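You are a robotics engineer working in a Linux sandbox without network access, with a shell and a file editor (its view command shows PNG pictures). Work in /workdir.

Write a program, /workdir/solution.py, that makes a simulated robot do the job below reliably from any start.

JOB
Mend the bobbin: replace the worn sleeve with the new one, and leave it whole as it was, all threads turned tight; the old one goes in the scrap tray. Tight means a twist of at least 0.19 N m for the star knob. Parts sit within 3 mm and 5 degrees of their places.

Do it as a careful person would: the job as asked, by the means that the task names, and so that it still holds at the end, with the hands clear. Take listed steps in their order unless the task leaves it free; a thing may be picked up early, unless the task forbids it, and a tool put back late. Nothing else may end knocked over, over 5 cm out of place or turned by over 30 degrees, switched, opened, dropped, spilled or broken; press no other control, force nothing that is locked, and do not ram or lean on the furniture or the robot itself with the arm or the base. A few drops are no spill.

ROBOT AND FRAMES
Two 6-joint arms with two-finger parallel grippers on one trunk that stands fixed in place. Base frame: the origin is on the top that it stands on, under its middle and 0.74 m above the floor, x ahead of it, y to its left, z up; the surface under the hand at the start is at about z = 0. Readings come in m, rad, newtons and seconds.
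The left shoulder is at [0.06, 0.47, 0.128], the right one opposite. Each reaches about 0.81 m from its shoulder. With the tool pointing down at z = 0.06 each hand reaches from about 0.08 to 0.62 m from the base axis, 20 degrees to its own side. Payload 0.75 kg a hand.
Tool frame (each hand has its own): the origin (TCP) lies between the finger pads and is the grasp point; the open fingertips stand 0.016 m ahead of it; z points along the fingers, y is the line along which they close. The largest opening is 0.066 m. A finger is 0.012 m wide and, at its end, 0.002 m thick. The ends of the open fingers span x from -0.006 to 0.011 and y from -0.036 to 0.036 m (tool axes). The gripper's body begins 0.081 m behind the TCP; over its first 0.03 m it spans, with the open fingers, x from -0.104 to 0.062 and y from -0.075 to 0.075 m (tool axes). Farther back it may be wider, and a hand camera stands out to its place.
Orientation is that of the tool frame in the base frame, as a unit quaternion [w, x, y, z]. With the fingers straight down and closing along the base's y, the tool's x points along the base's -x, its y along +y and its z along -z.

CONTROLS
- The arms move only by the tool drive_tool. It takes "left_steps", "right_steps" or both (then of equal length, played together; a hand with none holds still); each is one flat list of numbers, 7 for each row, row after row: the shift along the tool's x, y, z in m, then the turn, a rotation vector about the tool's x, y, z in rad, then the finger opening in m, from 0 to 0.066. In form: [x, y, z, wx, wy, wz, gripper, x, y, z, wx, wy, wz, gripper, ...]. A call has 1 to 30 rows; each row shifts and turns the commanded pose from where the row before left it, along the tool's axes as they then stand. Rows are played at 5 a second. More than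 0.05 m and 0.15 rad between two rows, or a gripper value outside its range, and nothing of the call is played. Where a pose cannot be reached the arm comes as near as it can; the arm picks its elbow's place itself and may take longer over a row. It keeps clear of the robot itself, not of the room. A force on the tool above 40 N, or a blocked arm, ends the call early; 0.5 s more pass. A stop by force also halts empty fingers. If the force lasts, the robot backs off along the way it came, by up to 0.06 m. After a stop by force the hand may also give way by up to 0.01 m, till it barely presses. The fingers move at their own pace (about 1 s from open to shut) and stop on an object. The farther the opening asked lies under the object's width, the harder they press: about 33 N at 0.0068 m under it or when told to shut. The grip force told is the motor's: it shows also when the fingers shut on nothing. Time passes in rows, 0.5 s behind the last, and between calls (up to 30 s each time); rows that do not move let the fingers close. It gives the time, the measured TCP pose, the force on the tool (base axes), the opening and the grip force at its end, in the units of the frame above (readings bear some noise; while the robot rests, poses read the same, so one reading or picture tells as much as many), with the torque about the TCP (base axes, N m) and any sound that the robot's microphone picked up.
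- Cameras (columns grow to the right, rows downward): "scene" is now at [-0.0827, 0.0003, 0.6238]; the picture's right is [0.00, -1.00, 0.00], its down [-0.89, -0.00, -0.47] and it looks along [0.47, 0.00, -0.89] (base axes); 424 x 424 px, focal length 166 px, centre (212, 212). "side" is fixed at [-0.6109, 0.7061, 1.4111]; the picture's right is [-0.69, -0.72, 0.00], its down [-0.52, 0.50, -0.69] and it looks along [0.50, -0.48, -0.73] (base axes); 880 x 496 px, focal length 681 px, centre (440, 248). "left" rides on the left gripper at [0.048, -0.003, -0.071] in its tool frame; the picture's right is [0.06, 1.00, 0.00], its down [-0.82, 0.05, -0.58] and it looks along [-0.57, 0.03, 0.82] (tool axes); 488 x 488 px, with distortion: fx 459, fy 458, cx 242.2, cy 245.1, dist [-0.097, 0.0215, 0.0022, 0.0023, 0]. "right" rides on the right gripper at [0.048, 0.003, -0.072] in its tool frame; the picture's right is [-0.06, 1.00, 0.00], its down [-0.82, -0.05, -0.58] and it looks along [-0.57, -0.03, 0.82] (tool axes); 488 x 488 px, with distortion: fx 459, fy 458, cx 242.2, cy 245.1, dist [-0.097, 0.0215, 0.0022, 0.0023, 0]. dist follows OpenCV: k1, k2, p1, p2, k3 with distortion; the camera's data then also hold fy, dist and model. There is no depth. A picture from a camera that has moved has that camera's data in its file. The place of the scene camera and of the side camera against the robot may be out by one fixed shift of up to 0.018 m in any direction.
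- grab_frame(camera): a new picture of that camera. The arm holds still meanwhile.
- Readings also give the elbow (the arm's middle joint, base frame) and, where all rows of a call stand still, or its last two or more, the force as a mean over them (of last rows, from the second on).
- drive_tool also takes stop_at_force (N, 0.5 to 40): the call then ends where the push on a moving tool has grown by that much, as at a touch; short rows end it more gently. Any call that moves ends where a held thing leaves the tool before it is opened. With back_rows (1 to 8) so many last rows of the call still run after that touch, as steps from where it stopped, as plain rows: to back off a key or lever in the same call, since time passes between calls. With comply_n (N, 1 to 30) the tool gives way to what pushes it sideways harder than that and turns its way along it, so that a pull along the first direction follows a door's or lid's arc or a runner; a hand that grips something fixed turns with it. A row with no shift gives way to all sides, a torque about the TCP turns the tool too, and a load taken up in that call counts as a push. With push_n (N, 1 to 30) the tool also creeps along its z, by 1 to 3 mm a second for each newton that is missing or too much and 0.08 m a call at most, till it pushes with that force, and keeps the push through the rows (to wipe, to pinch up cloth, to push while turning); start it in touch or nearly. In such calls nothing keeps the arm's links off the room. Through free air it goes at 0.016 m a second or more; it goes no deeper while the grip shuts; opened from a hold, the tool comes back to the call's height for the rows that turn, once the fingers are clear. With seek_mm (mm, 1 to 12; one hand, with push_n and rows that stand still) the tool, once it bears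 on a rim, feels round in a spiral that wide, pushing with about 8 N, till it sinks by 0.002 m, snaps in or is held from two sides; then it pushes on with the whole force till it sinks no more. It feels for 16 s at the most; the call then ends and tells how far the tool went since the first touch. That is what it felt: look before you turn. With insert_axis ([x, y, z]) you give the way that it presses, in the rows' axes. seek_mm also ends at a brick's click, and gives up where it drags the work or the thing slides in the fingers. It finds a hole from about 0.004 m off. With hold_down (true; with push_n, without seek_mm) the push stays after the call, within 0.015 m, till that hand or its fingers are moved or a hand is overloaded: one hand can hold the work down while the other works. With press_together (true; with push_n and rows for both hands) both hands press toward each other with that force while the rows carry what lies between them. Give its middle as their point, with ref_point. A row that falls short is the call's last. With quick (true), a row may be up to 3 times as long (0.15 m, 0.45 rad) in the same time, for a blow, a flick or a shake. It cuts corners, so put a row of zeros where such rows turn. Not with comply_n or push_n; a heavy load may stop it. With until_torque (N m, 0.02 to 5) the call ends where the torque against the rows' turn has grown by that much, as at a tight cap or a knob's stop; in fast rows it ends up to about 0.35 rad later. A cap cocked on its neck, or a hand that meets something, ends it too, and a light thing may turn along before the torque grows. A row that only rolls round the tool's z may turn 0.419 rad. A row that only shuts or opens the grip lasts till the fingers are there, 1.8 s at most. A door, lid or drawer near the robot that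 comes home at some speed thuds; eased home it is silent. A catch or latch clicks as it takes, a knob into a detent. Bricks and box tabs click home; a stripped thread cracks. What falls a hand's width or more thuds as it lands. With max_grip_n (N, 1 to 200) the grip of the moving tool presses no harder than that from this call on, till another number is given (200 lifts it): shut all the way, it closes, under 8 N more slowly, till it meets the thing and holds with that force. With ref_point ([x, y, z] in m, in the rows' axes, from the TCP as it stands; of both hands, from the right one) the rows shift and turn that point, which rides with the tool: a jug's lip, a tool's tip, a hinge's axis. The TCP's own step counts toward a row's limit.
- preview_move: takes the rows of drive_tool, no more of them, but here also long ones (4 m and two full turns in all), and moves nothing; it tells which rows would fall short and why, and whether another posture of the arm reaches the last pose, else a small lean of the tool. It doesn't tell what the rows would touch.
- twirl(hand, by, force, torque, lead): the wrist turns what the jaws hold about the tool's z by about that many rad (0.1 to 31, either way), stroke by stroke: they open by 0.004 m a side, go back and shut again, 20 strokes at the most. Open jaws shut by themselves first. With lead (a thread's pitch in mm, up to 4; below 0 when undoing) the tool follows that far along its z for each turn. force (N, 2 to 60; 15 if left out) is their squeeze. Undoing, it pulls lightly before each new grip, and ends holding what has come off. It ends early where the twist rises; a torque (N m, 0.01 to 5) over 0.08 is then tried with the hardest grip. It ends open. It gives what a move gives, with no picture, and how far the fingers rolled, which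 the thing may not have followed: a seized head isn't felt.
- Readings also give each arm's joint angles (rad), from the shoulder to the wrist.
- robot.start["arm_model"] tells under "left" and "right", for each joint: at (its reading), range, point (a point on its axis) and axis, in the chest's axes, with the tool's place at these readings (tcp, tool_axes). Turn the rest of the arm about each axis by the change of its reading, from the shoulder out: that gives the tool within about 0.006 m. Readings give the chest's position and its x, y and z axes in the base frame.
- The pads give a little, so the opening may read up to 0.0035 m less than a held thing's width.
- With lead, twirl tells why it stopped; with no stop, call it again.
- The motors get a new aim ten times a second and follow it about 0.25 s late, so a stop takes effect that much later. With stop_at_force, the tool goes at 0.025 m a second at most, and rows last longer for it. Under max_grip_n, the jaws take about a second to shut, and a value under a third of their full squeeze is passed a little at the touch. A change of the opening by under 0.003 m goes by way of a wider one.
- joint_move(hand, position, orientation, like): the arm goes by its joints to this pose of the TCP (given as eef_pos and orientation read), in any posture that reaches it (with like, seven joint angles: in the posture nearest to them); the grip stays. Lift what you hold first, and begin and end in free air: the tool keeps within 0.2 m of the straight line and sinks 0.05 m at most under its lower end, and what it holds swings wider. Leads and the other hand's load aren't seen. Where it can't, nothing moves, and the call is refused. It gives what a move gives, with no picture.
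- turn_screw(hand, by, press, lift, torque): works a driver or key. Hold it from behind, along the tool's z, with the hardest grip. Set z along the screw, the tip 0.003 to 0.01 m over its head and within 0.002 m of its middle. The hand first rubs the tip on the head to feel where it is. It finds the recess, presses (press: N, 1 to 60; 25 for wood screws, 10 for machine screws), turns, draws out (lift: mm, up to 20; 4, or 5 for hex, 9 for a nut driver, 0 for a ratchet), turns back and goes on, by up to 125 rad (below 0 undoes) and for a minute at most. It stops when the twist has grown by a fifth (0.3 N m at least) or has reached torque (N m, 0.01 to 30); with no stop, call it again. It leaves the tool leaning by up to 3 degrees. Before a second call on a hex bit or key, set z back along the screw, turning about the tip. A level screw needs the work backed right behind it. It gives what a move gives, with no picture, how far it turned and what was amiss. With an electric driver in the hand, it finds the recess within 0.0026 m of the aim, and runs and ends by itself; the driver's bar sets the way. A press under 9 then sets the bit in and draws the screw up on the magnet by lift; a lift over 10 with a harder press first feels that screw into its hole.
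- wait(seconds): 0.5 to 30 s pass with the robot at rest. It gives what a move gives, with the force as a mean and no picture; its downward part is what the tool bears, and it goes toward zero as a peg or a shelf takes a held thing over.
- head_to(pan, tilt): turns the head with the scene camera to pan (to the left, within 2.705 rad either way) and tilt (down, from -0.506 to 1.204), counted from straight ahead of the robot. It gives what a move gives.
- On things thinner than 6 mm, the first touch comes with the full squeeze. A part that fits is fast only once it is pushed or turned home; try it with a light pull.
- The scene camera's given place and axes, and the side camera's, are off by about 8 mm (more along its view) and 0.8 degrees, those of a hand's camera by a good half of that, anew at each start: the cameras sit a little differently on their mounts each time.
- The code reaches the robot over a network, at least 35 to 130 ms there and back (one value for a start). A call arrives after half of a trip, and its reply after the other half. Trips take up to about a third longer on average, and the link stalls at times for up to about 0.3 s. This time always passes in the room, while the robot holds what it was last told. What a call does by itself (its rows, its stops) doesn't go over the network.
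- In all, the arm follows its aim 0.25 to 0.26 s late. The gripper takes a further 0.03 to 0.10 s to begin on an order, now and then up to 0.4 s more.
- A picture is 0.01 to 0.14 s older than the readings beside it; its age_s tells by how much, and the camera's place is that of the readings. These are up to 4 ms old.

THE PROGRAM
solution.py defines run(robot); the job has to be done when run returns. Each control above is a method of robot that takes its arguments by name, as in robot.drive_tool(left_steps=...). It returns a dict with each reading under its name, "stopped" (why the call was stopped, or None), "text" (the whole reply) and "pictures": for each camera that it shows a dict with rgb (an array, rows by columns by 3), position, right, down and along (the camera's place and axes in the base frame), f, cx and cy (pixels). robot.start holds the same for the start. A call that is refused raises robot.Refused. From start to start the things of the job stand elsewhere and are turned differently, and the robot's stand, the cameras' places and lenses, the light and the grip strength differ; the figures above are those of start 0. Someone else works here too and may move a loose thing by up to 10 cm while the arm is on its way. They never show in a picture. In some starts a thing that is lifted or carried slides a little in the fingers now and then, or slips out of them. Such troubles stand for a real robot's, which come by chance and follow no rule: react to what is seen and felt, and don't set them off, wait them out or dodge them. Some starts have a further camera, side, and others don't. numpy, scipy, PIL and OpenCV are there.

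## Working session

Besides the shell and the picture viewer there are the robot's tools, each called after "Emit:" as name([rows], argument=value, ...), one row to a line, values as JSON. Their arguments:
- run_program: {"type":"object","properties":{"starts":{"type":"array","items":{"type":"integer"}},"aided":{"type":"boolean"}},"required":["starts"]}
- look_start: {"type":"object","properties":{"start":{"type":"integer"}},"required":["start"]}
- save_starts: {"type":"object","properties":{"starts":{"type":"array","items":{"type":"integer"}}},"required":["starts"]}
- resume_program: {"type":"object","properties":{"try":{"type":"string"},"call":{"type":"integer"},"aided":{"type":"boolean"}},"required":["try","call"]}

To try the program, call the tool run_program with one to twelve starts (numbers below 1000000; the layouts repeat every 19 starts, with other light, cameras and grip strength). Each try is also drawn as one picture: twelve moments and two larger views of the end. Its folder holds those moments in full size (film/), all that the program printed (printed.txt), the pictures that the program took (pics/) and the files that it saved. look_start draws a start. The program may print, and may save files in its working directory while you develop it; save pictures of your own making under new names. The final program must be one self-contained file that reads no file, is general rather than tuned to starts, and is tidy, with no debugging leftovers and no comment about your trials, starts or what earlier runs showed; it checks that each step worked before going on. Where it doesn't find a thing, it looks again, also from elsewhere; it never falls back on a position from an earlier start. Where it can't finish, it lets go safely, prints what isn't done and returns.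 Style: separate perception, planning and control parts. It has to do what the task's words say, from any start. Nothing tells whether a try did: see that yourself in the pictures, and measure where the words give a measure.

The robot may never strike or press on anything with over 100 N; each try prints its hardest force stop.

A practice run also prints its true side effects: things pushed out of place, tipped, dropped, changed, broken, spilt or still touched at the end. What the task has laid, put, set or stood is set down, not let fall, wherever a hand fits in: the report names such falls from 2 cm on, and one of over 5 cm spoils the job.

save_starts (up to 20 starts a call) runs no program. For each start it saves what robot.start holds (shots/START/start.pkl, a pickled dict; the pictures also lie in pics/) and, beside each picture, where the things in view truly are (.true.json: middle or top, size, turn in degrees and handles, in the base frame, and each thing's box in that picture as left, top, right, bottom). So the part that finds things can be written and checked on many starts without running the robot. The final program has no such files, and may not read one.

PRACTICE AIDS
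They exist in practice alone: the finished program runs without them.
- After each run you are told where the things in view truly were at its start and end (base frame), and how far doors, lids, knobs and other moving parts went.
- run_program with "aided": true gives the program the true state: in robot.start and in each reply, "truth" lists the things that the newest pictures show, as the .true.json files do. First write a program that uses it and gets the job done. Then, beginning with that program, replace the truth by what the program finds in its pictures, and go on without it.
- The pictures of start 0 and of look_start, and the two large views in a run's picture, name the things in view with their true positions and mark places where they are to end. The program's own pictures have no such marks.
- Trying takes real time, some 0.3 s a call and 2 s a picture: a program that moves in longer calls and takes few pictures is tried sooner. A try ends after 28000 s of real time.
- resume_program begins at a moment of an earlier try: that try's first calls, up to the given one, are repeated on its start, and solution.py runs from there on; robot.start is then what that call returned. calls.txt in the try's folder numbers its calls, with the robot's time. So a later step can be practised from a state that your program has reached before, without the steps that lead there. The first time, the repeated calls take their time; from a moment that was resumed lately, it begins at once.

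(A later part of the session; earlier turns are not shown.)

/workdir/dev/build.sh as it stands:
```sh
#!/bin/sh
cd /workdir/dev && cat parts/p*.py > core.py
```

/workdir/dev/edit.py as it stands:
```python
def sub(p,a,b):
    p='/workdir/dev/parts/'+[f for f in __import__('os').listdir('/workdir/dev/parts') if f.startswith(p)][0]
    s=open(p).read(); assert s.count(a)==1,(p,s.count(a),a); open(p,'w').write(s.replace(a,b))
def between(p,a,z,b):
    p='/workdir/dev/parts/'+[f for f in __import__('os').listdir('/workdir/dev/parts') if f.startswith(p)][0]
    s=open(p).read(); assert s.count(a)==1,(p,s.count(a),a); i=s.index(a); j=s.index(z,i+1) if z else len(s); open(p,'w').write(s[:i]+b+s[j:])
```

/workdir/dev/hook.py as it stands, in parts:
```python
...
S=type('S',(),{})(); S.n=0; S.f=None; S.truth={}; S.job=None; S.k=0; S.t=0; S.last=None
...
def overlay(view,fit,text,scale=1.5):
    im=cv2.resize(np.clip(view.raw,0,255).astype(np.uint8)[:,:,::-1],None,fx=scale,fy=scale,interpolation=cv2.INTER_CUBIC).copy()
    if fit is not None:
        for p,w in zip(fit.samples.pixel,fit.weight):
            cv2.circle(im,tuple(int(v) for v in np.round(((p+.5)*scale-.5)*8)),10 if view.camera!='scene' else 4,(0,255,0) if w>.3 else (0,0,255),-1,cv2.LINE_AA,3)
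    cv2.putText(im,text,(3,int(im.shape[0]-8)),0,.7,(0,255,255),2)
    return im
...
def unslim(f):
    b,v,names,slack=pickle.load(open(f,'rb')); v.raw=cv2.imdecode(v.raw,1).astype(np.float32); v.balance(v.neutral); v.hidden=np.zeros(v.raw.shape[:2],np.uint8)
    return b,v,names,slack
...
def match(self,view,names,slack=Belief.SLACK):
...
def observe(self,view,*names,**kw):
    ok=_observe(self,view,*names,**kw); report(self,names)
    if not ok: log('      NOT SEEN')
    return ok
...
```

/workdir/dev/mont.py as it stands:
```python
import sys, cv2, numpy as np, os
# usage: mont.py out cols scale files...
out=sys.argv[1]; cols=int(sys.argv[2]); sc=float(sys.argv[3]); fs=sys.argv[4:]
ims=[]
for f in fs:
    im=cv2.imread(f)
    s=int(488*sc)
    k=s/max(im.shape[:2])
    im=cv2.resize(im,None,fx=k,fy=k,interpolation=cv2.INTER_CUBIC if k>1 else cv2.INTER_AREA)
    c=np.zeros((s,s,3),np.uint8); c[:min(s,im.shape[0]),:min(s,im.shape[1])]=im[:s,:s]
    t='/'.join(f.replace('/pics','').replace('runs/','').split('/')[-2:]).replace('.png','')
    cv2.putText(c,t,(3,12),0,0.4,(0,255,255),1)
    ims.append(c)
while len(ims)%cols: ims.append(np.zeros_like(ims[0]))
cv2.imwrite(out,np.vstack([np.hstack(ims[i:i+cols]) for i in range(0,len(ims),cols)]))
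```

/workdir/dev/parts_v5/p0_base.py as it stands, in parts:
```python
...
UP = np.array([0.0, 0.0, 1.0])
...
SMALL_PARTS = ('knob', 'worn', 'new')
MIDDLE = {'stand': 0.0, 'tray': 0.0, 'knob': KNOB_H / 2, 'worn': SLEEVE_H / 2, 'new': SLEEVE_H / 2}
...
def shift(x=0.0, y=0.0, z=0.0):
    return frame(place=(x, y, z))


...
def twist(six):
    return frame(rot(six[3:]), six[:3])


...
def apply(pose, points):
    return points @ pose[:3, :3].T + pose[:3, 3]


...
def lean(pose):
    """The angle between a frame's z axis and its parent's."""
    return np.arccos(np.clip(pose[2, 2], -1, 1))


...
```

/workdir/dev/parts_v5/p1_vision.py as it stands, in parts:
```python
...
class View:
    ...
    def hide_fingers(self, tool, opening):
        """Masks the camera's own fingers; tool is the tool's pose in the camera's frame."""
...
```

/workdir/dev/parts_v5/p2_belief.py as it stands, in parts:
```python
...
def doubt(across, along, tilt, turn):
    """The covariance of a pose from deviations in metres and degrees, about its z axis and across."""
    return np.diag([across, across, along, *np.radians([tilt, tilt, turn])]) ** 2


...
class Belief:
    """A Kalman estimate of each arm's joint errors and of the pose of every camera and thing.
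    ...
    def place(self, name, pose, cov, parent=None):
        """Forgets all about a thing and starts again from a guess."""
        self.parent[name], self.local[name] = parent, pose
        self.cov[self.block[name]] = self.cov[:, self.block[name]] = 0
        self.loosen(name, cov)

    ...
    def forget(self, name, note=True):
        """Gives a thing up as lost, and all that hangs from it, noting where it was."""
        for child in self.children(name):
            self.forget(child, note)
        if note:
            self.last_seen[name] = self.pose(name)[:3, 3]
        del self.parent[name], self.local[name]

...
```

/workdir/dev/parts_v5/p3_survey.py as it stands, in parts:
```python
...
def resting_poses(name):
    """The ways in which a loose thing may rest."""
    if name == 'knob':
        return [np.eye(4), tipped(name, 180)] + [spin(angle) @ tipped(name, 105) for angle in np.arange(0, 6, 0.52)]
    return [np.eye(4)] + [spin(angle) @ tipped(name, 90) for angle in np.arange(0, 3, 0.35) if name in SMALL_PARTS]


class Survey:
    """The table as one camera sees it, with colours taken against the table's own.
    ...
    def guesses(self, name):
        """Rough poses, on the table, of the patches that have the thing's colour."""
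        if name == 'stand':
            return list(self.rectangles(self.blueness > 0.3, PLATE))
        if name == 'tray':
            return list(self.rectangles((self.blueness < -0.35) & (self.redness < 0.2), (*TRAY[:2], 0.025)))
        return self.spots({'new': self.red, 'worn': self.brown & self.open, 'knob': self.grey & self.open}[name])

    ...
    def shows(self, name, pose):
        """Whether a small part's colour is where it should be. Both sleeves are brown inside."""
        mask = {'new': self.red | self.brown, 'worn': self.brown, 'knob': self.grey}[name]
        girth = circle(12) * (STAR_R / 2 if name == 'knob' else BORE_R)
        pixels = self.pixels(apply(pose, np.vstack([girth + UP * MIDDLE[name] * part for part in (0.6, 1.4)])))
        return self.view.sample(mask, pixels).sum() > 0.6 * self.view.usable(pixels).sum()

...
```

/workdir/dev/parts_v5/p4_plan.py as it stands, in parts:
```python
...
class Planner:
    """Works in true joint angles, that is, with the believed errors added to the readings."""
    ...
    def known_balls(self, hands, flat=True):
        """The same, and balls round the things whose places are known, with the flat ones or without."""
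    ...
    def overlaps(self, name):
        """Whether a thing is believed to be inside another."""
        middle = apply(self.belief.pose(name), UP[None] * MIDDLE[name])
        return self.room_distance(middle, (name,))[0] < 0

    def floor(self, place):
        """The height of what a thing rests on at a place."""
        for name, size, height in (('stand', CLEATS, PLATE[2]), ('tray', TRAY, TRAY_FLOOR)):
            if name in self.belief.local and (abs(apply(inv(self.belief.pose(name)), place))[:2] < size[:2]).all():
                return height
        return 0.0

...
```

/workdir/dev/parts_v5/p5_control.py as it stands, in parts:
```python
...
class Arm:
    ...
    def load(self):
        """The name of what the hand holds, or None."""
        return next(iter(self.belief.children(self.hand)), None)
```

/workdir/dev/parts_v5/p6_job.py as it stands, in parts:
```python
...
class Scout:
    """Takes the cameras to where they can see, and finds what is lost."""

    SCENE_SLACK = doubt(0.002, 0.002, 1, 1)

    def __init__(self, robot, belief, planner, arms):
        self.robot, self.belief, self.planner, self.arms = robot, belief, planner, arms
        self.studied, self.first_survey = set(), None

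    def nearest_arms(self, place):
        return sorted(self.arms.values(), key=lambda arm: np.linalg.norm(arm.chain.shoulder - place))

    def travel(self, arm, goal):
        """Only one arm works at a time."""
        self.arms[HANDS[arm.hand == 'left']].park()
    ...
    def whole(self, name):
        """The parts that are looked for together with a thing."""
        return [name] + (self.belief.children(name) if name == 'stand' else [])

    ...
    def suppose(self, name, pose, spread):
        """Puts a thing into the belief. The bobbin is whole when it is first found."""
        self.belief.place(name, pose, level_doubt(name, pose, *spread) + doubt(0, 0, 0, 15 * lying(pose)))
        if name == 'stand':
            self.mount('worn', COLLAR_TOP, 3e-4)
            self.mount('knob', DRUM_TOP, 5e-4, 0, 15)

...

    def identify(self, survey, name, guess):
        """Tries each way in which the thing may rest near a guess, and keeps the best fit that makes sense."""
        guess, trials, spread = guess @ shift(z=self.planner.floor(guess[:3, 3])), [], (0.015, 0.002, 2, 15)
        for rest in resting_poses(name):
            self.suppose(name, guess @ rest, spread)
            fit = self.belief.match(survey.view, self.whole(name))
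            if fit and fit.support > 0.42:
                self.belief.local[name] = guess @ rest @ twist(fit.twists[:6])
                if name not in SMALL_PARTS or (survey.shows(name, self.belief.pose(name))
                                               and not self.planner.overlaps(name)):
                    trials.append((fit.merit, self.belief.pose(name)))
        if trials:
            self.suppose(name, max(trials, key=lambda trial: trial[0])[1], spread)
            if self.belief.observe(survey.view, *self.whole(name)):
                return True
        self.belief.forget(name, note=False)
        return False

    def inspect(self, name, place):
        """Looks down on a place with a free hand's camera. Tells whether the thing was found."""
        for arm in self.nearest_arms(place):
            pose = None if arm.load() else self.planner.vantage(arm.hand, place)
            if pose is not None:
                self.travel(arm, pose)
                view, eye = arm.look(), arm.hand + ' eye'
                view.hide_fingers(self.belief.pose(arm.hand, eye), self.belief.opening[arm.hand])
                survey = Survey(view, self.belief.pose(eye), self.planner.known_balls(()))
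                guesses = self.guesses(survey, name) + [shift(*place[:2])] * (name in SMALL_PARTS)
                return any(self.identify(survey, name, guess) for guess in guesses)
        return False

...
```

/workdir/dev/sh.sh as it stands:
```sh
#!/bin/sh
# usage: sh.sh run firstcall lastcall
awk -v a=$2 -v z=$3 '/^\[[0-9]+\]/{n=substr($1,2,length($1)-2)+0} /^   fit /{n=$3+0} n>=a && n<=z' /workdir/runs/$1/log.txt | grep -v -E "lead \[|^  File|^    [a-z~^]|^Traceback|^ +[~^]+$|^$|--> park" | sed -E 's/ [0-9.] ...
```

```bash
cd /workdir; cp dev/core.py solution.py; cmp solution.py runs/034_start102/solution.py && echo same as the 10/10 version; for s in 40 41 43 46 47 50; do echo "== $s"; grep -n -E "DROP|STEP|!!!" runs/035_start$s/log.txt | cut -c1-150 | head -12; done
```

```text
same as the 10/10 version
== 40
2:STEP 01_survey_the_table call 0
47:STEP 02_unscrew_the_star_knob call 17
291:STEP 03_put_the_star_knob_aside call 94
334:STEP 04_scrap_the_worn_sleeve call 106
504:STEP 05_fit_the_new_sleeve call 158
551:#### DROP new [ 0.2275 -0.0201  0.2067]
579:!!! Could not fit the new sleeve this time: forced drop
588:STEP 06_find_the_new_sleeve call 183
1007:!!! END Not done: find the new sleeve, fit the new sleeve, put the star knob back, tighten the star knob.
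== 41
2:STEP 01_survey_the_table call 0
45:STEP 02_unscrew_the_star_knob call 15
291:STEP 03_put_the_star_knob_aside call 89
333:STEP 04_scrap_the_worn_sleeve call 100
446:#### DROP worn [ 0.1634 -0.0849  0.1936]
470:!!! Could not scrap the worn sleeve this time: forced drop
479:STEP 05_find_the_worn_sleeve call 139
991:STEP 06_fit_the_new_sleeve call 211
1194:STEP 07_put_the_star_knob_back call 265
1238:!!! Could not put the star knob back this time: the star knob is not where it was
1249:STEP 08_find_the_star_knob call 275
1288:STEP 09_put_the_star_knob_back call 282
== 43
2:STEP 01_survey_the_table call 0
43:STEP 02_unscrew_the_star_knob call 14
290:STEP 03_put_the_star_knob_aside call 89
331:STEP 04_scrap_the_worn_sleeve call 99
427:#### DROP worn [0.2347 0.2901 0.1565]
452:!!! Could not scrap the worn sleeve this time: forced drop
461:STEP 05_find_the_worn_sleeve call 130
494:STEP 06_fit_the_new_sleeve call 135
721:STEP 07_put_the_star_knob_back call 196
872:STEP 08_tighten_the_star_knob call 236
1165:!!! END The bobbin is mended.
== 46
2:STEP 01_survey_the_table call 0
41:STEP 02_unscrew_the_star_knob call 13
276:STEP 03_put_the_star_knob_aside call 82
315:STEP 04_scrap_the_worn_sleeve call 93
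426:#### DROP worn [0.1714 0.154  0.1384]
451:!!! Could not scrap the worn sleeve this time: forced drop
460:STEP 05_find_the_worn_sleeve call 131
929:STEP 06_fit_the_new_sleeve call 188
1130:STEP 07_put_the_star_knob_back call 241
1277:STEP 08_tighten_the_star_knob call 279
1546:!!! END Not done: find the worn sleeve.
== 47
2:STEP 01_survey_the_table call 0
44:STEP 02_unscrew_the_star_knob call 15
308:STEP 03_put_the_star_knob_aside call 98
346:STEP 04_scrap_the_worn_sleeve call 108
456:#### DROP worn [0.16   0.154  0.1263]
481:!!! Could not scrap the worn sleeve this time: forced drop
490:STEP 05_find_the_worn_sleeve call 148
946:STEP 06_fit_the_new_sleeve call 206
1164:STEP 07_put_the_star_knob_back call 265
1324:STEP 08_tighten_the_star_knob call 306
1623:!!! END Not done: find the worn sleeve.
== 50
2:STEP 01_survey_the_table call 0
45:STEP 02_unscrew_the_star_knob call 15
264:STEP 03_put_the_star_knob_aside call 79
282:#### DROP knob [ 0.2194 -0.1301  0.1924]
313:!!! Could not put the star knob aside this time: forced drop
322:STEP 04_find_the_star_knob call 89
370:STEP 05_stand_the_star_knob_up call 97
386:!!! Could not stand the star knob up this time: no hand can stand the star knob up
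397:STEP 06_stand_the_star_knob_up call 102
413:!!! Could not stand the star knob up this time: no hand can stand the star knob up
422:STEP 07_stand_the_star_knob_up call 106
438:!!! Could not stand the star knob up this time: no hand can stand the star knob up
```

```bash
cd /workdir; dev/sh.sh 035_start40 174 200 200 | head -70
```

```text
[174] t=433.8 right rows 30 sum [-75.9 -30.7 29.3] roll -2.59 g 0.0 -> [0.2278, -0.0786, 0.2534] j7 -1.18 F [-1.2, -4.7, -2.7] T [-0.18, 0.12, -0.02] op 0.0537 6.1 
[175] t=435.8 right rows 7 sum [ 2.9 -16.2 6.6] roll -0.43 g 0.0 -> [0.2408, -0.0657, 0.2539] j7 -1.58 F [-3.0, -6.3, -3.4] T [-0.03, 0.09, -0.02] op 0.0537 6.2 
[176] t=438.7 right rows 12 sum [ 4.1 8.2 -3.8] roll 0.10 g 0.0 -> [0.2407, -0.0701, 0.248] j7 -1.66 F [3.6, 7.8, 2.1] T [-0.2, 0.01, -0.01] op 0.0538 5.8 
#### DROP new [ 0.2275 -0.0201 0.2067]
[177] t=440.5 right rows 3 sum [0. 0. 0.] roll 0.00 g 0.066 {'max_grip_n': 25} -> [0.2407, -0.0701, 0.248] j7 -1.66 F [0.2, -0.5, -0.2] T [0.05, 0.01, -0.01] op 0.0657 0.1 
[178] t=445.6 right rows 3 sum [0. 0. 0.] roll 0.00 g 0.0 {'max_grip_n': 7} -> [0.2406, -0.0701, 0.248] j7 -1.66 F [0.1, 0.7, -0.1] T [0.04, 0.05, 0.0] op 0.0 0.1 
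 >> heard: thud
core.Trouble: forced drop
=== end 05_fit_the_new_sleeve cpu 8.6
!!! Could not fit the new sleeve this time: forced drop
--> recover 
[179] t=446.8 left rows 3 sum [0. 0. 0.] roll 0.00 g 0.066 {'max_grip_n': 25} -> [0.2472, 0.471, 0.331] j7 0.01 F [0.6, 0.8, -0.4] T [0.0, -0.01, 0.01] op 0.066 0.2 
[180] joint_move {'hand': 'left', 'position': [0.24752503016918423, 0.47233089242947457, 0.33426777310876366], 'orientation': [-0.0007628814985822101, -0.0025515576148462987, 0.9999693435994786, 0.007
[182] t=449.6 right rows 3 sum [0. 0. 0.] roll 0.00 g 0.066 {'max_grip_n': 25} -> [0.2406, -0.0701, 0.248] j7 -1.66 F [0.2, 0.5, -0.5] T [0.07, 0.0, -0.02] op 0.0661 0.0 
[183] joint_move {'hand': 'right', 'position': [0.24140393169931118, -0.07240433959463878, 0.26009544795851186], 'orientation': [-0.34453117256675203, 0.9187383592883659, -0.18354679828435827, 0.05940
=== checkpoint 06_find_the_new_sleeve at call 183 t=450.3
STEP 06_find_the_new_sleeve call 183
--> find new
--> fell_back new
<-- fell_back = False
--> travel [ 0.26 -0.47 0.328]
[184] t=456.9 right rows 30 sum [ 288. -18. -121.2] roll 1.74 g 0.066 -> [0.3227, -0.3599, 0.2972] j7 -0.546 F [1.4, 0.8, -4.1] T [0.09, -0.14, 0.03] op 0.0661 0.1 
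[185] t=461.1 right rows 18 sum [108.8 -62.5 -43.7] roll 0.93 g 0.066 -> [0.2536, -0.4687, 0.33] j7 0.003 F [1.5, -0.6, -3.2] T [0.02, -0.17, 0.01] op 0.0661 0.1 
--> inspect new 
--> travel [ 0.169 -0.14 0.19 ]
[187] t=467.9 right rows 30 sum [-23.3 344.9 189.6] roll -0.30 g 0.066 -> [0.161, -0.1431, 0.189] j7 0.735 F [-3.1, -7.2, -1.3] T [-0.19, 0.01, 0.11] op 0.0661 0.1 
[188] t=469.2 right rows 4 sum [0. 0. 0.] roll 0.00 g 0.066 -> [0.1611, -0.1428, 0.189] j7 0.735 F [-3.9, -7.3, -1.3] T [-0.16, 0.01, 0.08] op 0.0661 0.0 
--> identify new [ 0.169 -0.14 0. ]
 fit right 189 new 0.04 n=140 each [0.04] |u| 1.2 [11. 15.3 0.1][-0.1 0.1 -0. ]
 fit right 189 new 0.05 n=88 each [0.05] |u| 0.8 [-0.1 8. 4.4][-4.1 -0. 0.1]
 fit right 189 new 0.08 n=88 each [0.08] |u| 0.8 [-0.1 -1.2 10.4][-6.6 -0.1 0. ]
 fit right 189 new 0.07 n=88 each [0.07] |u| 1.0 [-0.1 -6. 11.9][ 3.4 0. -0.1]
 fit right 189 new 0.06 n=88 each [0.06] |u| 0.7 [-0.1 -0.7 10.9][ 2. -0.1 -0. ]
 fit right 189 new 0.03 n=88 each [0.03] |u| 0.3 [ 0. -3. 3.2][-0.9 -0.1 -0. ]
 fit right 189 new 0.00 n=88 each [0.0] |u| 0.1 [ 0. -0.2 -0.8][-0.5 0. 0. ]
 fit right 189 new 0.04 n=90 each [0.04] |u| 1.3 [-0.2 9.3 18.3][ 1.4 -0.1 0. ]
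 fit right 189 new 0.06 n=90 each [0.06] |u| 1.5 [-0.2 6.3 22. ][ 3.9 -0.1 -0. ]
 fit right 189 new 0.02 n=88 each [0.02] |u| 0.5 [-0. -4.4 6.5][-0.5 -0.1 -0. ]
<-- identify = False
<-- inspect = False
--> inspect new 
--> travel [ 0.228 -0.021 0.19 ]
[190] t=478.1 right rows 20 sum [-63.1 109.5 -42.3] roll 0.44 g 0.066 -> [0.2262, -0.021, 0.1861] j7 1.253 F [2.6, 4.1, 2.6] T [-0.18, -0.01, 0.11] op 0.0661 0.0 
--> identify new [ 0.228 -0.021 0. ]
 fit right 191 new 0.82 n=70 each [0.82] |u| 3.1 [ 47.1 -11.1 -0.5][ 0.1 -0. -0.2]
 fit right 191 new 0.19 n=59 each [0.19] |u| 1.4 [ 0. -7. 20.6][ 0.5 0.5 -0.1]
 fit right 191 new 0.20 n=58 each [0.2] |u| 2.1 [-0.3 0.6 18.4][19.9 0.8 -0.1]
 fit right 191 new 0.19 n=54 each [0.19] |u| 2.7 [ 0.6 -10.5 11.1][25.6 -0.1 -0.2]
 fit right 191 new 0.11 n=77 each [0.11] |u| 0.6 [-0.8 7.6 -4.1][ 7. -0. 0.]
 fit right 191 new 0.30 n=77 each [0.3] |u| 0.7 [-0.4 -9.4 1.4][-9.6 0. -0. ]
 fit right 191 new 0.30 n=76 each [0.3] |u| 0.7 [-0.5 5.5 1.8][10.4 0.1 -0. ]
 fit right 191 new 0.07 n=70 each [0.07] |u| 0.2 [ 0. 2.1 -2.1][-0.4 0.1 0. ]
 fit right 191 new 0.17 n=59 each [0.17] |u| 2.4 [ 0.5 -16.6 -28.4][ 8.8 0.1 -0.1]
 fit right 191 new 0.60 n=82 each [0.6] |u| 2.7 [ 0.8 -18.6 -35.4][-19.4 -0.7 -0. ]
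<-- identify = False
<-- inspect = False
--> inspect new 
--> travel [ 0.26 -0.47 0.328]
[192] t=488.6 right rows 30 sum [ 0.4 -233.2 -95.2] roll -0.16 g 0.066 -> [0.2337, -0.2612, 0.263] j7 0.737 F [5.4, 5.1, 2.4] T [0.13, -0.08, -0.07] op 0.0661 0.1 
[193] t=495.1 right rows 30 sum [ 77.6 -192.9 -79.1] roll -0.07 g 0.066 -> [0.1668, -0.4655, 0.3274] j7 0.007 F [-2.5, -0.8, -4.2] T [0.05, 0.19, 0.04] op 0.0661 0.0 
[194] t=497.3 right rows 8 sum [-86.1 0.1 -1.1] roll 0.00 g 0.066 -> [0.2529, -0.4641, 0.3286] j7 0.012 F [-3.5, 0.9, -4.5] T [0.08, 0.2, 0.01] op 0.0661 0.1 
--> travel [0.26 0.03 0.19]
[195] t=503.9 left rows 30 sum [ -60.1 -327.5 143.3] roll -0.26 g 0.066 -> [0.3161, 0.1294, 0.2279] j7 1.054 F [-8.0, 7.4, -3.4] T [0.19, 0.08, -0.07] op 0.066 0.1 
[196] t=506.6 left rows 11 sum [ 49.4 -69.5 84.5] roll -0.11 g 0.066 -> [0.2599, 0.0377, 0.1768] j7 1.321 F [-6.5, 9.8, -2.7] T [0.18, 0.02, -0.11] op 0.066 0.0 
--> identify new [0.26 0.03 0. ]
 fit left 197 new 0.15 n=115 each [0.15] |u| 1.3 [ -1.1 -19.1 0.2][0.2 0.2 0. ]
 fit left 197 new 0.23 n=90 each [0.23] |u| 0.5 [-0. -6.1 5.6][ 0.1 -0.1 -0. ]
 fit left 197 new 0.21 n=90 each [0.21] |u| 1.5 [0. 7.8 4.5][20. -0. -0.]
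 fit left 197 new 0.11 n=76 each [0.11] |u| 1.7 [ -1. -9.6 -13.7][11.2 0. -0.1]
 fit left 197 new 0.55 n=81 each [0.55] |u| 3.3 [ 2. -51.1 -22.2][-29.8 -2.4 -0.1]
```

```bash
cd /workdir; export OMP_NUM_THREADS=1; for s in 41 46 47; do echo "== $s"; n=$(grep -m1 "STEP 05" runs/035_start$s/log.txt | awk '{print $4}'); dev/sh.sh 035_start$s $n $((n+12)) 150 | grep -v -E "^\[|travel" | head -42; done
```

```text
== 41
=== checkpoint 05_find_the_worn_sleeve at call 139 t=328.1
STEP 05_find_the_worn_sleeve call 139
--> find worn
--> fell_back worn
 fit right 143 stand 0.91 n=194 each [0.91] |u| 0.8 [ 0.4 -1. -0.9][-0.3 0. -0. ]
 fit right 143 stand 0.92 n=194 each [0.92] |u| 0.6 [ 0.4 -1. -1. ][-0.4 0. -0. ]
 stand: [ 0.1715 -0.0824 0.0668] tilt 0.02 yaw -0 | true [0.165, -0.08, 0.067] tilt 0 yaw -90.0
 fit right 144 worn 0.27 n=117 each [0.27] |u| 0.4 [ 0. 0.1 -3.9][-0. 0. 0.]
 worn: [ 0.1715 -0.0824 0.0743] tilt 0.02 yaw -0 | in stand: [ 0. 0. 30.] ax [0. 0. 1.] | true [0.059, -0.057, 0.034] tilt 99 yaw 140.0
 NOT SEEN
 fit right 144 worn 0.28 n=121 each [0.28] |u| 3.3 [ -0. -0. -33.4][ 0. -0. 0.]
 worn: [ 0.1715 -0.0824 0.1043] tilt 0.02 yaw -0 | in stand: [ 0. 0. 60.] ax [0. 0. 1.] | true [0.059, -0.057, 0.034] tilt 99 yaw 140.0
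 NOT SEEN
 fit right 144 worn 0.04 n=140 each [0.04] |u| 0.1 [-0. 0. 0.1][-0. -0. -0.]
 worn: [ 0.1716 -0.0824 0.1343] tilt 0.02 yaw -0 | in stand: [ 0. 0. 90.] ax [0. 0. 1.] | true [0.059, -0.057, 0.034] tilt 99 yaw 140.0
 NOT SEEN
 fit right 144 worn 0.08 n=140 each [0.08] |u| 0.3 [-0.1 -0.1 0.4][ 0. -0. -0.]
 worn: [ 0.1716 -0.0824 0.1543] tilt 0.02 yaw -0 | in stand: [ 0. 0. 110.] ax [0. 0. 1.] | true [0.059, -0.057, 0.034] tilt 99 yaw 140.0
 NOT SEEN
<-- fell_back = False
--> inspect worn 
--> identify worn [ 0.058 -0.066 0. ]
 fit right 149 worn 0.17 n=144 each [0.17] |u| 1.3 [18.7 6. -0.3][-0.1 0.4 -0. ]
 fit right 149 worn 0.19 n=90 each [0.19] |u| 1.0 [-0.1 6.8 12.5][-1.3 0. 0.1]
 fit right 149 worn 0.31 n=90 each [0.31] |u| 0.7 [-0.2 -1.3 8.2][-6.3 -0.3 0.1]
 fit right 149 worn 0.29 n=90 each [0.29] |u| 1.0 [-0. 10. 9.8][11.5 -0.5 0. ]
 fit right 149 worn 0.29 n=90 each [0.29] |u| 2.3 [ 0.2 21. 15.3][31.4 -0.5 0. ]
 fit right 149 worn 0.29 n=88 each [0.29] |u| 2.4 [ -0.3 -41.6 -4. ][-9.5 -0.1 -0. ]
 fit right 149 worn 0.30 n=88 each [0.3] |u| 2.4 [ -0.5 -22.6 -15.6][10.5 0.1 -0.1]
 fit right 149 worn 0.29 n=88 each [0.29] |u| 2.9 [ -0.3 -0.9 -19.7][30.5 -0.2 -0. ]
 fit right 149 worn 0.13 n=88 each [0.13] |u| 1.0 [ -0.2 0.8 -14. ][-4.2 0.1 0. ]
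 fit right 149 worn 0.15 n=88 each [0.15] |u| 1.1 [ 0.3 -13.1 -10. ][-12.2 0.2 -0. ]
<-- identify = False
--> identify worn [ 0.07 -0.062 0. ]
 fit right 149 worn 0.17 n=144 each [0.17] |u| 0.5 [ 6.4 2.3 -0.2][-0.1 0.4 -0. ]
 fit right 149 worn 0.19 n=90 each [0.19] |u| 0.3 [-0.3 2.8 0.3][-1.5 0. 0. ]
 fit right 149 worn 0.31 n=90 each [0.31] |u| 0.6 [-0.3 -0.6 -4.6][-6.4 -0.2 0. ]
 fit right 149 worn 0.29 n=90 each [0.29] |u| 0.9 [ 0. 15.3 -1.9][11.6 -0.5 0. ]
 fit right 149 worn 0.30 n=90 each [0.3] |u| 2.3 [-0.1 31.1 6. ][33.5 -0.4 0. ]
 fit right 149 worn 0.29 n=88 each [0.29] |u| 1.8 [ -0.2 -30.3 -9.8][-9.5 0. -0. ]
 fit right 149 worn 0.30 n=88 each [0.3] |u| 1.8 [ -0.3 -10. -16.9][10.5 -0. -0. ]
 fit right 149 worn 0.30 n=88 each [0.3] |u| 2.5 [ -0.5 11.6 -17. ][30.5 -0.1 -0. ]
== 46
=== checkpoint 05_find_the_worn_sleeve at call 131 t=317.1
STEP 05_find_the_worn_sleeve call 131
--> find worn
--> fell_back worn
<-- fell_back = False
--> inspect worn 
--> identify worn [0.218 0.067 0. ]
 fit left 137 worn 0.15 n=144 each [0.15] |u| 2.0 [-11.2 26.2 -0.2][-1. 1.2 -0.1]
 fit left 137 worn 0.14 n=86 each [0.14] |u| 1.7 [ 0.4 0.5 -16.3][-16.2 0. 0.1]
 fit left 137 worn 0.17 n=80 each [0.17] |u| 1.3 [ -0. 13.8 -11.7][-3. 0. 0.1]
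 fit left 137 worn 0.17 n=78 each [0.17] |u| 1.6 [ 0.1 30.1 -4.2][15.4 -0.1 0.1]
 fit left 137 worn 0.06 n=65 each [0.06] |u| 0.4 [ 0.1 5.5 -4.5][ 3.1 -0.1 0. ]
 fit left 137 worn 0.06 n=75 each [0.06] |u| 0.3 [0.2 1. 4.4][ 0.4 -0.3 0. ]
 fit left 137 worn 0.19 n=91 each [0.19] |u| 1.4 [ 0.1 -15. 17.1][-11.9 -0. -0. ]
 fit left 137 worn 0.19 n=94 each [0.19] |u| 1.2 [ 0.3 -5.5 13.4][ 7.2 -0.3 -0.1]
 fit left 137 worn 0.18 n=114 each [0.18] |u| 0.5 [ 0.1 -5.3 5.4][-0.4 -0.2 -0. ]
 fit left 137 worn 0.17 n=114 each [0.17] |u| 1.1 [0.6 7.9 5.1][15.1 -0.6 -0. ]
<-- identify = False
--> identify worn [0.202 0.112 0. ]
 fit left 137 worn 0.15 n=144 each [0.15] |u| 1.4 [ 3.1 -18.3 0.3][-1.8 -0.6 -0.1]
 fit left 137 worn 0.26 n=88 each [0.26] |u| 2.6 [ -0.5 -10.1 -38.5][-2.1 0.3 -0.1]
 fit left 137 worn 0.26 n=88 each [0.26] |u| 2.7 [ -0.7 18.7 -36.9][17.9 0.3 -0. ]
 fit left 137 worn 0.14 n=88 each [0.14] |u| 1.6 [-0.3 28.6 -8.8][12.1 -0.1 0.1]
 fit left 137 worn 0.10 n=88 each [0.1] |u| 0.4 [-0.7 -0.6 -4.9][ 0.7 0. -0. ]
 fit left 137 worn 0.18 n=88 each [0.18] |u| 0.9 [ -0.3 -14.3 -2.7][-13.1 0.1 -0. ]
 fit left 137 worn 0.28 n=88 each [0.28] |u| 1.0 [ -0.2 -16.2 -4.8][-12.1 -0.1 -0. ]
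 fit left 137 worn 0.28 n=88 each [0.28] |u| 0.8 [-0.7 1.6 -7.2][ 7.8 -0.1 0. ]
 fit left 137 worn 0.28 n=88 each [0.28] |u| 1.9 [ 0. 19.1 -3.8][27.7 -0.2 0. ]
 fit left 137 worn 0.26 n=88 each [0.26] |u| 3.1 [-0.6 4.4 35.9][-21.6 0.1 0.1]
<-- identify = False
<-- inspect = False
--> inspect worn 
--> identify worn [0.208 0.065 0. ]
 fit left 139 worn 0.18 n=137 each [0.18] |u| 2.4 [-33.5 -10.7 0.5][-1.3 -0.6 -0.2]
 fit left 139 worn 0.15 n=74 each [0.15] |u| 2.9 [ -0.8 -44.6 0. ][-1.1 0. -0.3]
 fit left 139 worn 0.19 n=94 each [0.19] |u| 2.0 [ 0.6 32. -3.9][ 1.5 -0.4 0.2]
 fit left 139 worn 0.24 n=110 each [0.24] |u| 3.8 [-0.1 69. 18. ][25.8 -0.3 0.2]
 fit left 139 worn 0.16 n=131 each [0.16] |u| 1.7 [ -0.1 -25.3 -13.8][-18.6 0.2 -0.1]
 fit left 139 worn 0.18 n=133 each [0.18] |u| 1.4 [ -0.1 0. -19.8][-2.7 0.7 -0. ]
 fit left 139 worn 0.15 n=102 each [0.15] |u| 1.5 [ 0.6 9.3 -21.2][ 1.3 -0.1 -0. ]
 fit left 139 worn 0.11 n=82 each [0.11] |u| 1.7 [ 0.3 20.1 -16.7][17.9 -0.1 0. ]
 fit left 139 worn 0.11 n=76 each [0.11] |u| 2.2 [ -0.4 36. -16.6][20.4 0.1 0.1]
== 47
=== checkpoint 05_find_the_worn_sleeve at call 148 t=342.0
STEP 05_find_the_worn_sleeve call 148
--> find worn
--> fell_back worn
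<-- fell_back = False
--> inspect worn 
--> identify worn [0.093 0.202 0. ]
 fit left 154 worn 0.13 n=141 each [0.13] |u| 1.0 [15.6 0.1 -0.1][-0. -0.6 0.1]
 fit left 154 worn 0.35 n=111 each [0.35] |u| 4.2 [ -3.5 -57.5 -26.6][-3.6 2.8 -0.4]
 fit left 154 worn 0.18 n=114 each [0.18] |u| 0.6 [ 0.2 8.7 -4.4][ 6. -0.2 0. ]
 fit left 154 worn 0.15 n=109 each [0.15] |u| 1.2 [ 0.9 -10.1 -6.4][ 5.8 -1. -0.1]
 fit left 154 worn 0.13 n=88 each [0.13] |u| 1.4 [ 0. -26.2 -4.3][-11.7 0. -0.1]
 fit left 154 worn 0.13 n=88 each [0.13] |u| 1.3 [ 0.2 -9.5 -10.3][ 6.9 0.1 -0.1]
 fit left 154 worn 0.09 n=88 each [0.09] |u| 1.0 [ -0.4 12.4 -10.8][6.9 0.3 0.1]
 fit left 154 worn 0.09 n=90 each [0.09] |u| 1.5 [ -0.5 -7.1 -22.4][-4.3 0.1 -0. ]
 fit left 154 worn 0.18 n=90 each [0.18] |u| 2.9 [ -0. -42.3 -29.1][-23.1 0.7 -0.2]
 fit left 154 worn 0.22 n=90 each [0.22] |u| 2.6 [ 0.2 -16.3 -38. ][-4.7 0.4 -0.1]
<-- identify = False
--> identify worn [0.138 0.198 0. ]
 fit left 154 worn 0.11 n=144 each [0.11] |u| 0.5 [-0.5 0.5 0.2][ 0.4 -0.9 0. ]
 fit left 154 worn 0.33 n=97 each [0.33] |u| 2.3 [-0.7 -2.1 35. ][-2.4 -0.1 0. ]
 fit left 154 worn 0.33 n=99 each [0.33] |u| 2.7 [-0.6 1.1 34.8][17.6 0. -0.1]
 fit left 154 worn 0.32 n=100 each [0.32] |u| 3.8 [-0.2 3.8 35.7][37.7 -0.5 -0.1]
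 fit left 154 worn 0.16 n=88 each [0.16] |u| 2.3 [ 0.1 -31.6 -12.9][-31.1 -0.2 -0.1]
 fit left 154 worn 0.38 n=90 each [0.38] |u| 4.2 [ -1.3 -72.6 -6.6][-12.2 0.3 -0.3]
 fit left 154 worn 0.39 n=90 each [0.39] |u| 4.2 [ -1.1 -51. -28.3][ 7.8 0.1 -0.3]
 fit left 154 worn 0.16 n=88 each [0.16] |u| 2.1 [-0.3 32.7 -9.9][28.6 -0. 0.1]
 fit left 154 worn 0.20 n=90 each [0.2] |u| 1.8 [ -0.2 -17.3 9.4][-24.9 0.5 -0. ]
 fit left 154 worn 0.33 n=101 each [0.33] |u| 2.6 [ -0.9 -28.1 -30.3][-21.9 0.1 -0.1]
<-- identify = False
<-- inspect = False
--> inspect worn 
--> identify worn [0.093 0.193 0. ]
 fit left 156 worn 0.17 n=163 each [0.17] |u| 1.4 [16.3 8.6 -1.2][-1.1 -1.1 0.2]
 fit left 156 worn 0.18 n=77 each [0.18] |u| 0.3 [ 0. 3.1 -1.6][-1.4 0.1 0. ]
 fit left 156 worn 0.25 n=115 each [0.25] |u| 1.3 [ -0.8 -18.8 -3.4][ 1.6 0.2 -0.1]
 fit left 156 worn 0.22 n=116 each [0.22] |u| 1.4 [-1. -3.9 -6.3][13.7 0.8 -0.1]
 fit left 156 worn 0.10 n=112 each [0.1] |u| 0.6 [ 0.1 -9.4 -1.3][-7.9 -0.2 -0. ]
 fit left 156 worn 0.29 n=140 each [0.29] |u| 3.7 [ -4.1 -49.3 -6.7][-1. 4.1 -0.2]
 fit left 156 worn 0.21 n=140 each [0.21] |u| 3.3 [ -1.2 -31.8 -24.5][13.8 0.6 -0.2]
 fit left 156 worn 0.04 n=73 each [0.04] |u| 0.3 [0.1 0.2 3.1][ 2.2 0. -0. ]
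 fit left 156 worn 0.09 n=83 each [0.09] |u| 2.0 [ 0.6 -13.7 -28.9][-9.5 -0.2 -0.1]
```

```bash
cd /workdir; export OMP_NUM_THREADS=1; python3 dev/mont.py pics/m.png 4 0.8 $(ls runs/035_start41/fit/149_*.jpg | head -1) $(ls runs/035_start46/fit/137_*.jpg | head -1) $(ls runs/035_start47/fit/154_*.jpg | head -1) $(ls runs/035_start50/fit/09*knob.jpg | tail -1) runs/035_start41/film/11_* runs/035_start46/film/11_* runs/035_start47/film/11_* runs/035_start50/film/11_*; for s in 41 46 47; do grep -E "^      worn.*true" runs/035_start$s/log.txt | tail -1 | cut -c1-200; done; grep -E "knob.*true" runs/035_start50/log.txt | tail -1
```

```text
      worn: [ 0.1716 -0.0824  0.1543] tilt 0.02 yaw -0 | in stand: [  0.   0. 110.] ax [0. 0. 1.] | true [0.059, -0.057, 0.034] tilt 99 yaw 140.0
      worn: [ 0.1674 -0.0771  0.1913] tilt 0.03 yaw -1 | in left: [-36.3  -0.4  59.6] ax [ 0.527  0.009 -0.85 ] | true [0.164, -0.079, 0.191] tilt 0 yaw -90.0
      worn: [ 0.1684 -0.0793  0.1989] tilt 0.56 yaw -0 | in left: [-34.5  -0.2  62.7] ax [ 0.497  0.004 -0.868] | true [0.164, -0.077, 0.199] tilt 1 yaw -87.0
      knob: [ 0.3859 -0.3655  0.0212] tilt 104.68 yaw -164  | true [0.389, -0.37, 0.023] tilt 105 yaw 125.0
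```

View /workdir/pics/m.png

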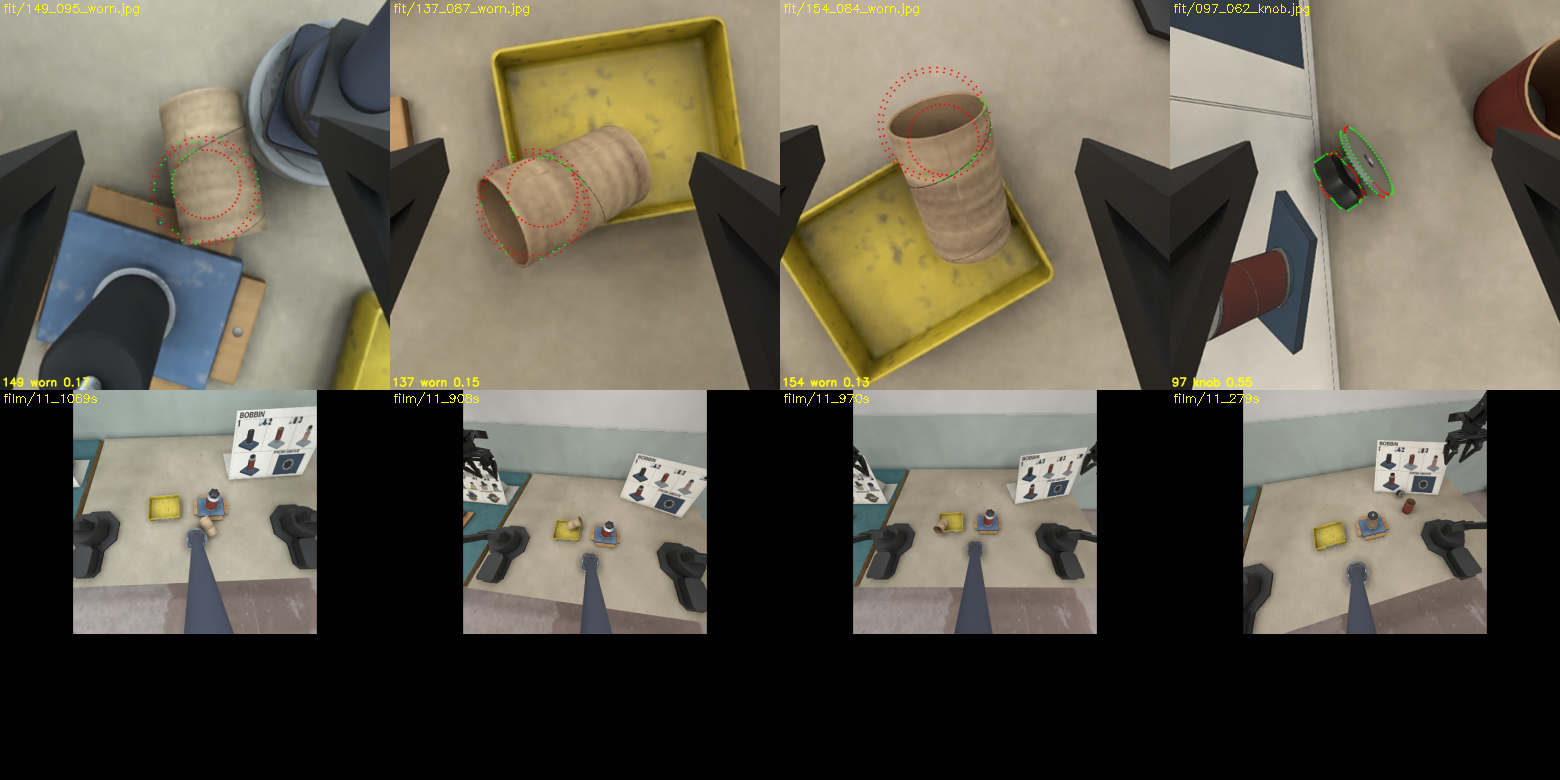

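```bash
cd /workdir; export OMP_NUM_THREADS=1 OPENBLAS_NUM_THREADS=1; python3 - <<'E'
import sys; sys.path.insert(0,'dev')
from edit import *
between('p6','    def identify(self, survey, name, guess):','    def inspect(self','''    def identify(self, survey, name, guess):
        """Tries each way in which the thing may rest near a guess, and keeps the best fit that makes sense."""
        guess, trials = guess @ shift(z=self.planner.floor(guess[:3, 3])), []
        manners = (self.LEVEL, self.PROPPED) if name in SMALL_PARTS else (self.LEVEL,)
        for rest, (lift, spread, trust) in product(resting_poses(name), manners):
            self.suppose(name, guess @ shift(z=lift) @ rest, spread)
            fit = self.belief.match(survey.view, self.whole(name))
            if fit and fit.support > 0.42:
                pose = self.belief.local[name] = self.belief.local[name] @ twist(fit.twists[:6])
                if name not in SMALL_PARTS or (survey.shows(name, pose) and not self.planner.overlaps(name)):
                    trials.append((fit.merit * trust, pose, spread))
        if trials:
            self.suppose(name, *max(trials, key=lambda trial: trial[0])[1:])
            if self.belief.observe(survey.view, *self.whole(name)):
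                return True
        self.belief.forget(name, note=False)
        return False

''')
sub('p6','''    SCENE_SLACK = doubt(0.002, 0.002, 1, 1)
''','''    SCENE_SLACK = doubt(0.002, 0.002, 1, 1)
    # A loose thing rests level or propped up on something: how much higher, the spread and the trust in a fit.
    LEVEL, PROPPED = (0, (0.015, 0.002, 2, 15), 1), (0.01, (0.015, 0.01, 18, 15), 0.8)
''')
E
dev/build.sh
cat > dev/t_id.py <<'E'
import sys,glob; sys.path.insert(0,'/workdir/dev')
from hook import *
import hook
hook.KEEP=False
Belief.match=hook._match; Belief.observe=hook._observe; S.f=open('/dev/null','w')
def one(run,call,name,out=None):
    f=sorted(glob.glob(f'/workdir/runs/{run}/fit/{call:03d}_*{name}.pkl'))[0]
    b,v,names,slack=unslim(f); b.forget(name,note=False)
    ck=[c for c in sorted(glob.glob(f'/workdir/runs/{run}/ck_*'))][-1]; job,_,truth=pickle.load(open(ck,'rb'))
    pl=Planner(b); pl.leaflet=job.planner.leaflet; sc=Scout(None,b,pl,{}); eye=v.camera+' eye'
    v.hide_fingers(b.pose(v.camera,eye),b.opening[v.camera])
    sv=Survey(v,b.pose(eye),pl.known_balls(())); t0=time.time()
    T=b.pose(eye); place=T[:3,3]-T[:3,2]*T[2,3]/T[2,2]
    gs=sc.guesses(sv,name)+[shift(*place[:2])]
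    ok=any(sc.identify(sv,name,g) for g in gs)
    txt=f'{run} {call} {name} {ok} guesses {len(gs)} {time.time()-t0:.1f}s'
    fit=None
    if ok:
        P=b.pose(name); fit=b.match(v,[name]); txt+=f' mid {apply(P,UP*MIDDLE[name]).round(3)} lean {np.degrees(lean(P)):.0f} sup {fit.support:.2f} n {len(fit.weight)}'
    builtins.print(txt,flush=True)
    if out: cv2.imwrite(out,overlay(v,fit,f'{run} {call}'))
    return b,pl,ok
if __name__=='__main__':
    a=sys.argv[1:]
    for i in range(0,len(a),3): one(a[i],int(a[i+1]),a[i+2],f'/workdir/pics/id_{i//3:02d}.jpg')
E
rm -f pics/id_*; python3 dev/t_id.py 035_start41 149 worn 035_start46 137 worn 035_start46 139 worn 035_start47 154 worn 035_start47 156 worn 035_start40 189 new 035_start40 191 new 035_start40 197 new; python3 dev/mont.py pics/m.png 4 0.8 pics/id_*.jpg
```

```text
035_start41 149 worn True guesses 2 5.9s mid [ 0.066 -0.058  0.037] lean 79 sup 0.50 n 140
035_start46 137 worn False guesses 2 9.6s
035_start46 139 worn False guesses 2 10.7s
035_start47 154 worn False guesses 2 10.9s
035_start47 156 worn False guesses 2 10.1s
035_start40 189 new False guesses 1 6.1s
035_start40 191 new False guesses 1 5.2s
035_start40 197 new False guesses 1 5.8s
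```

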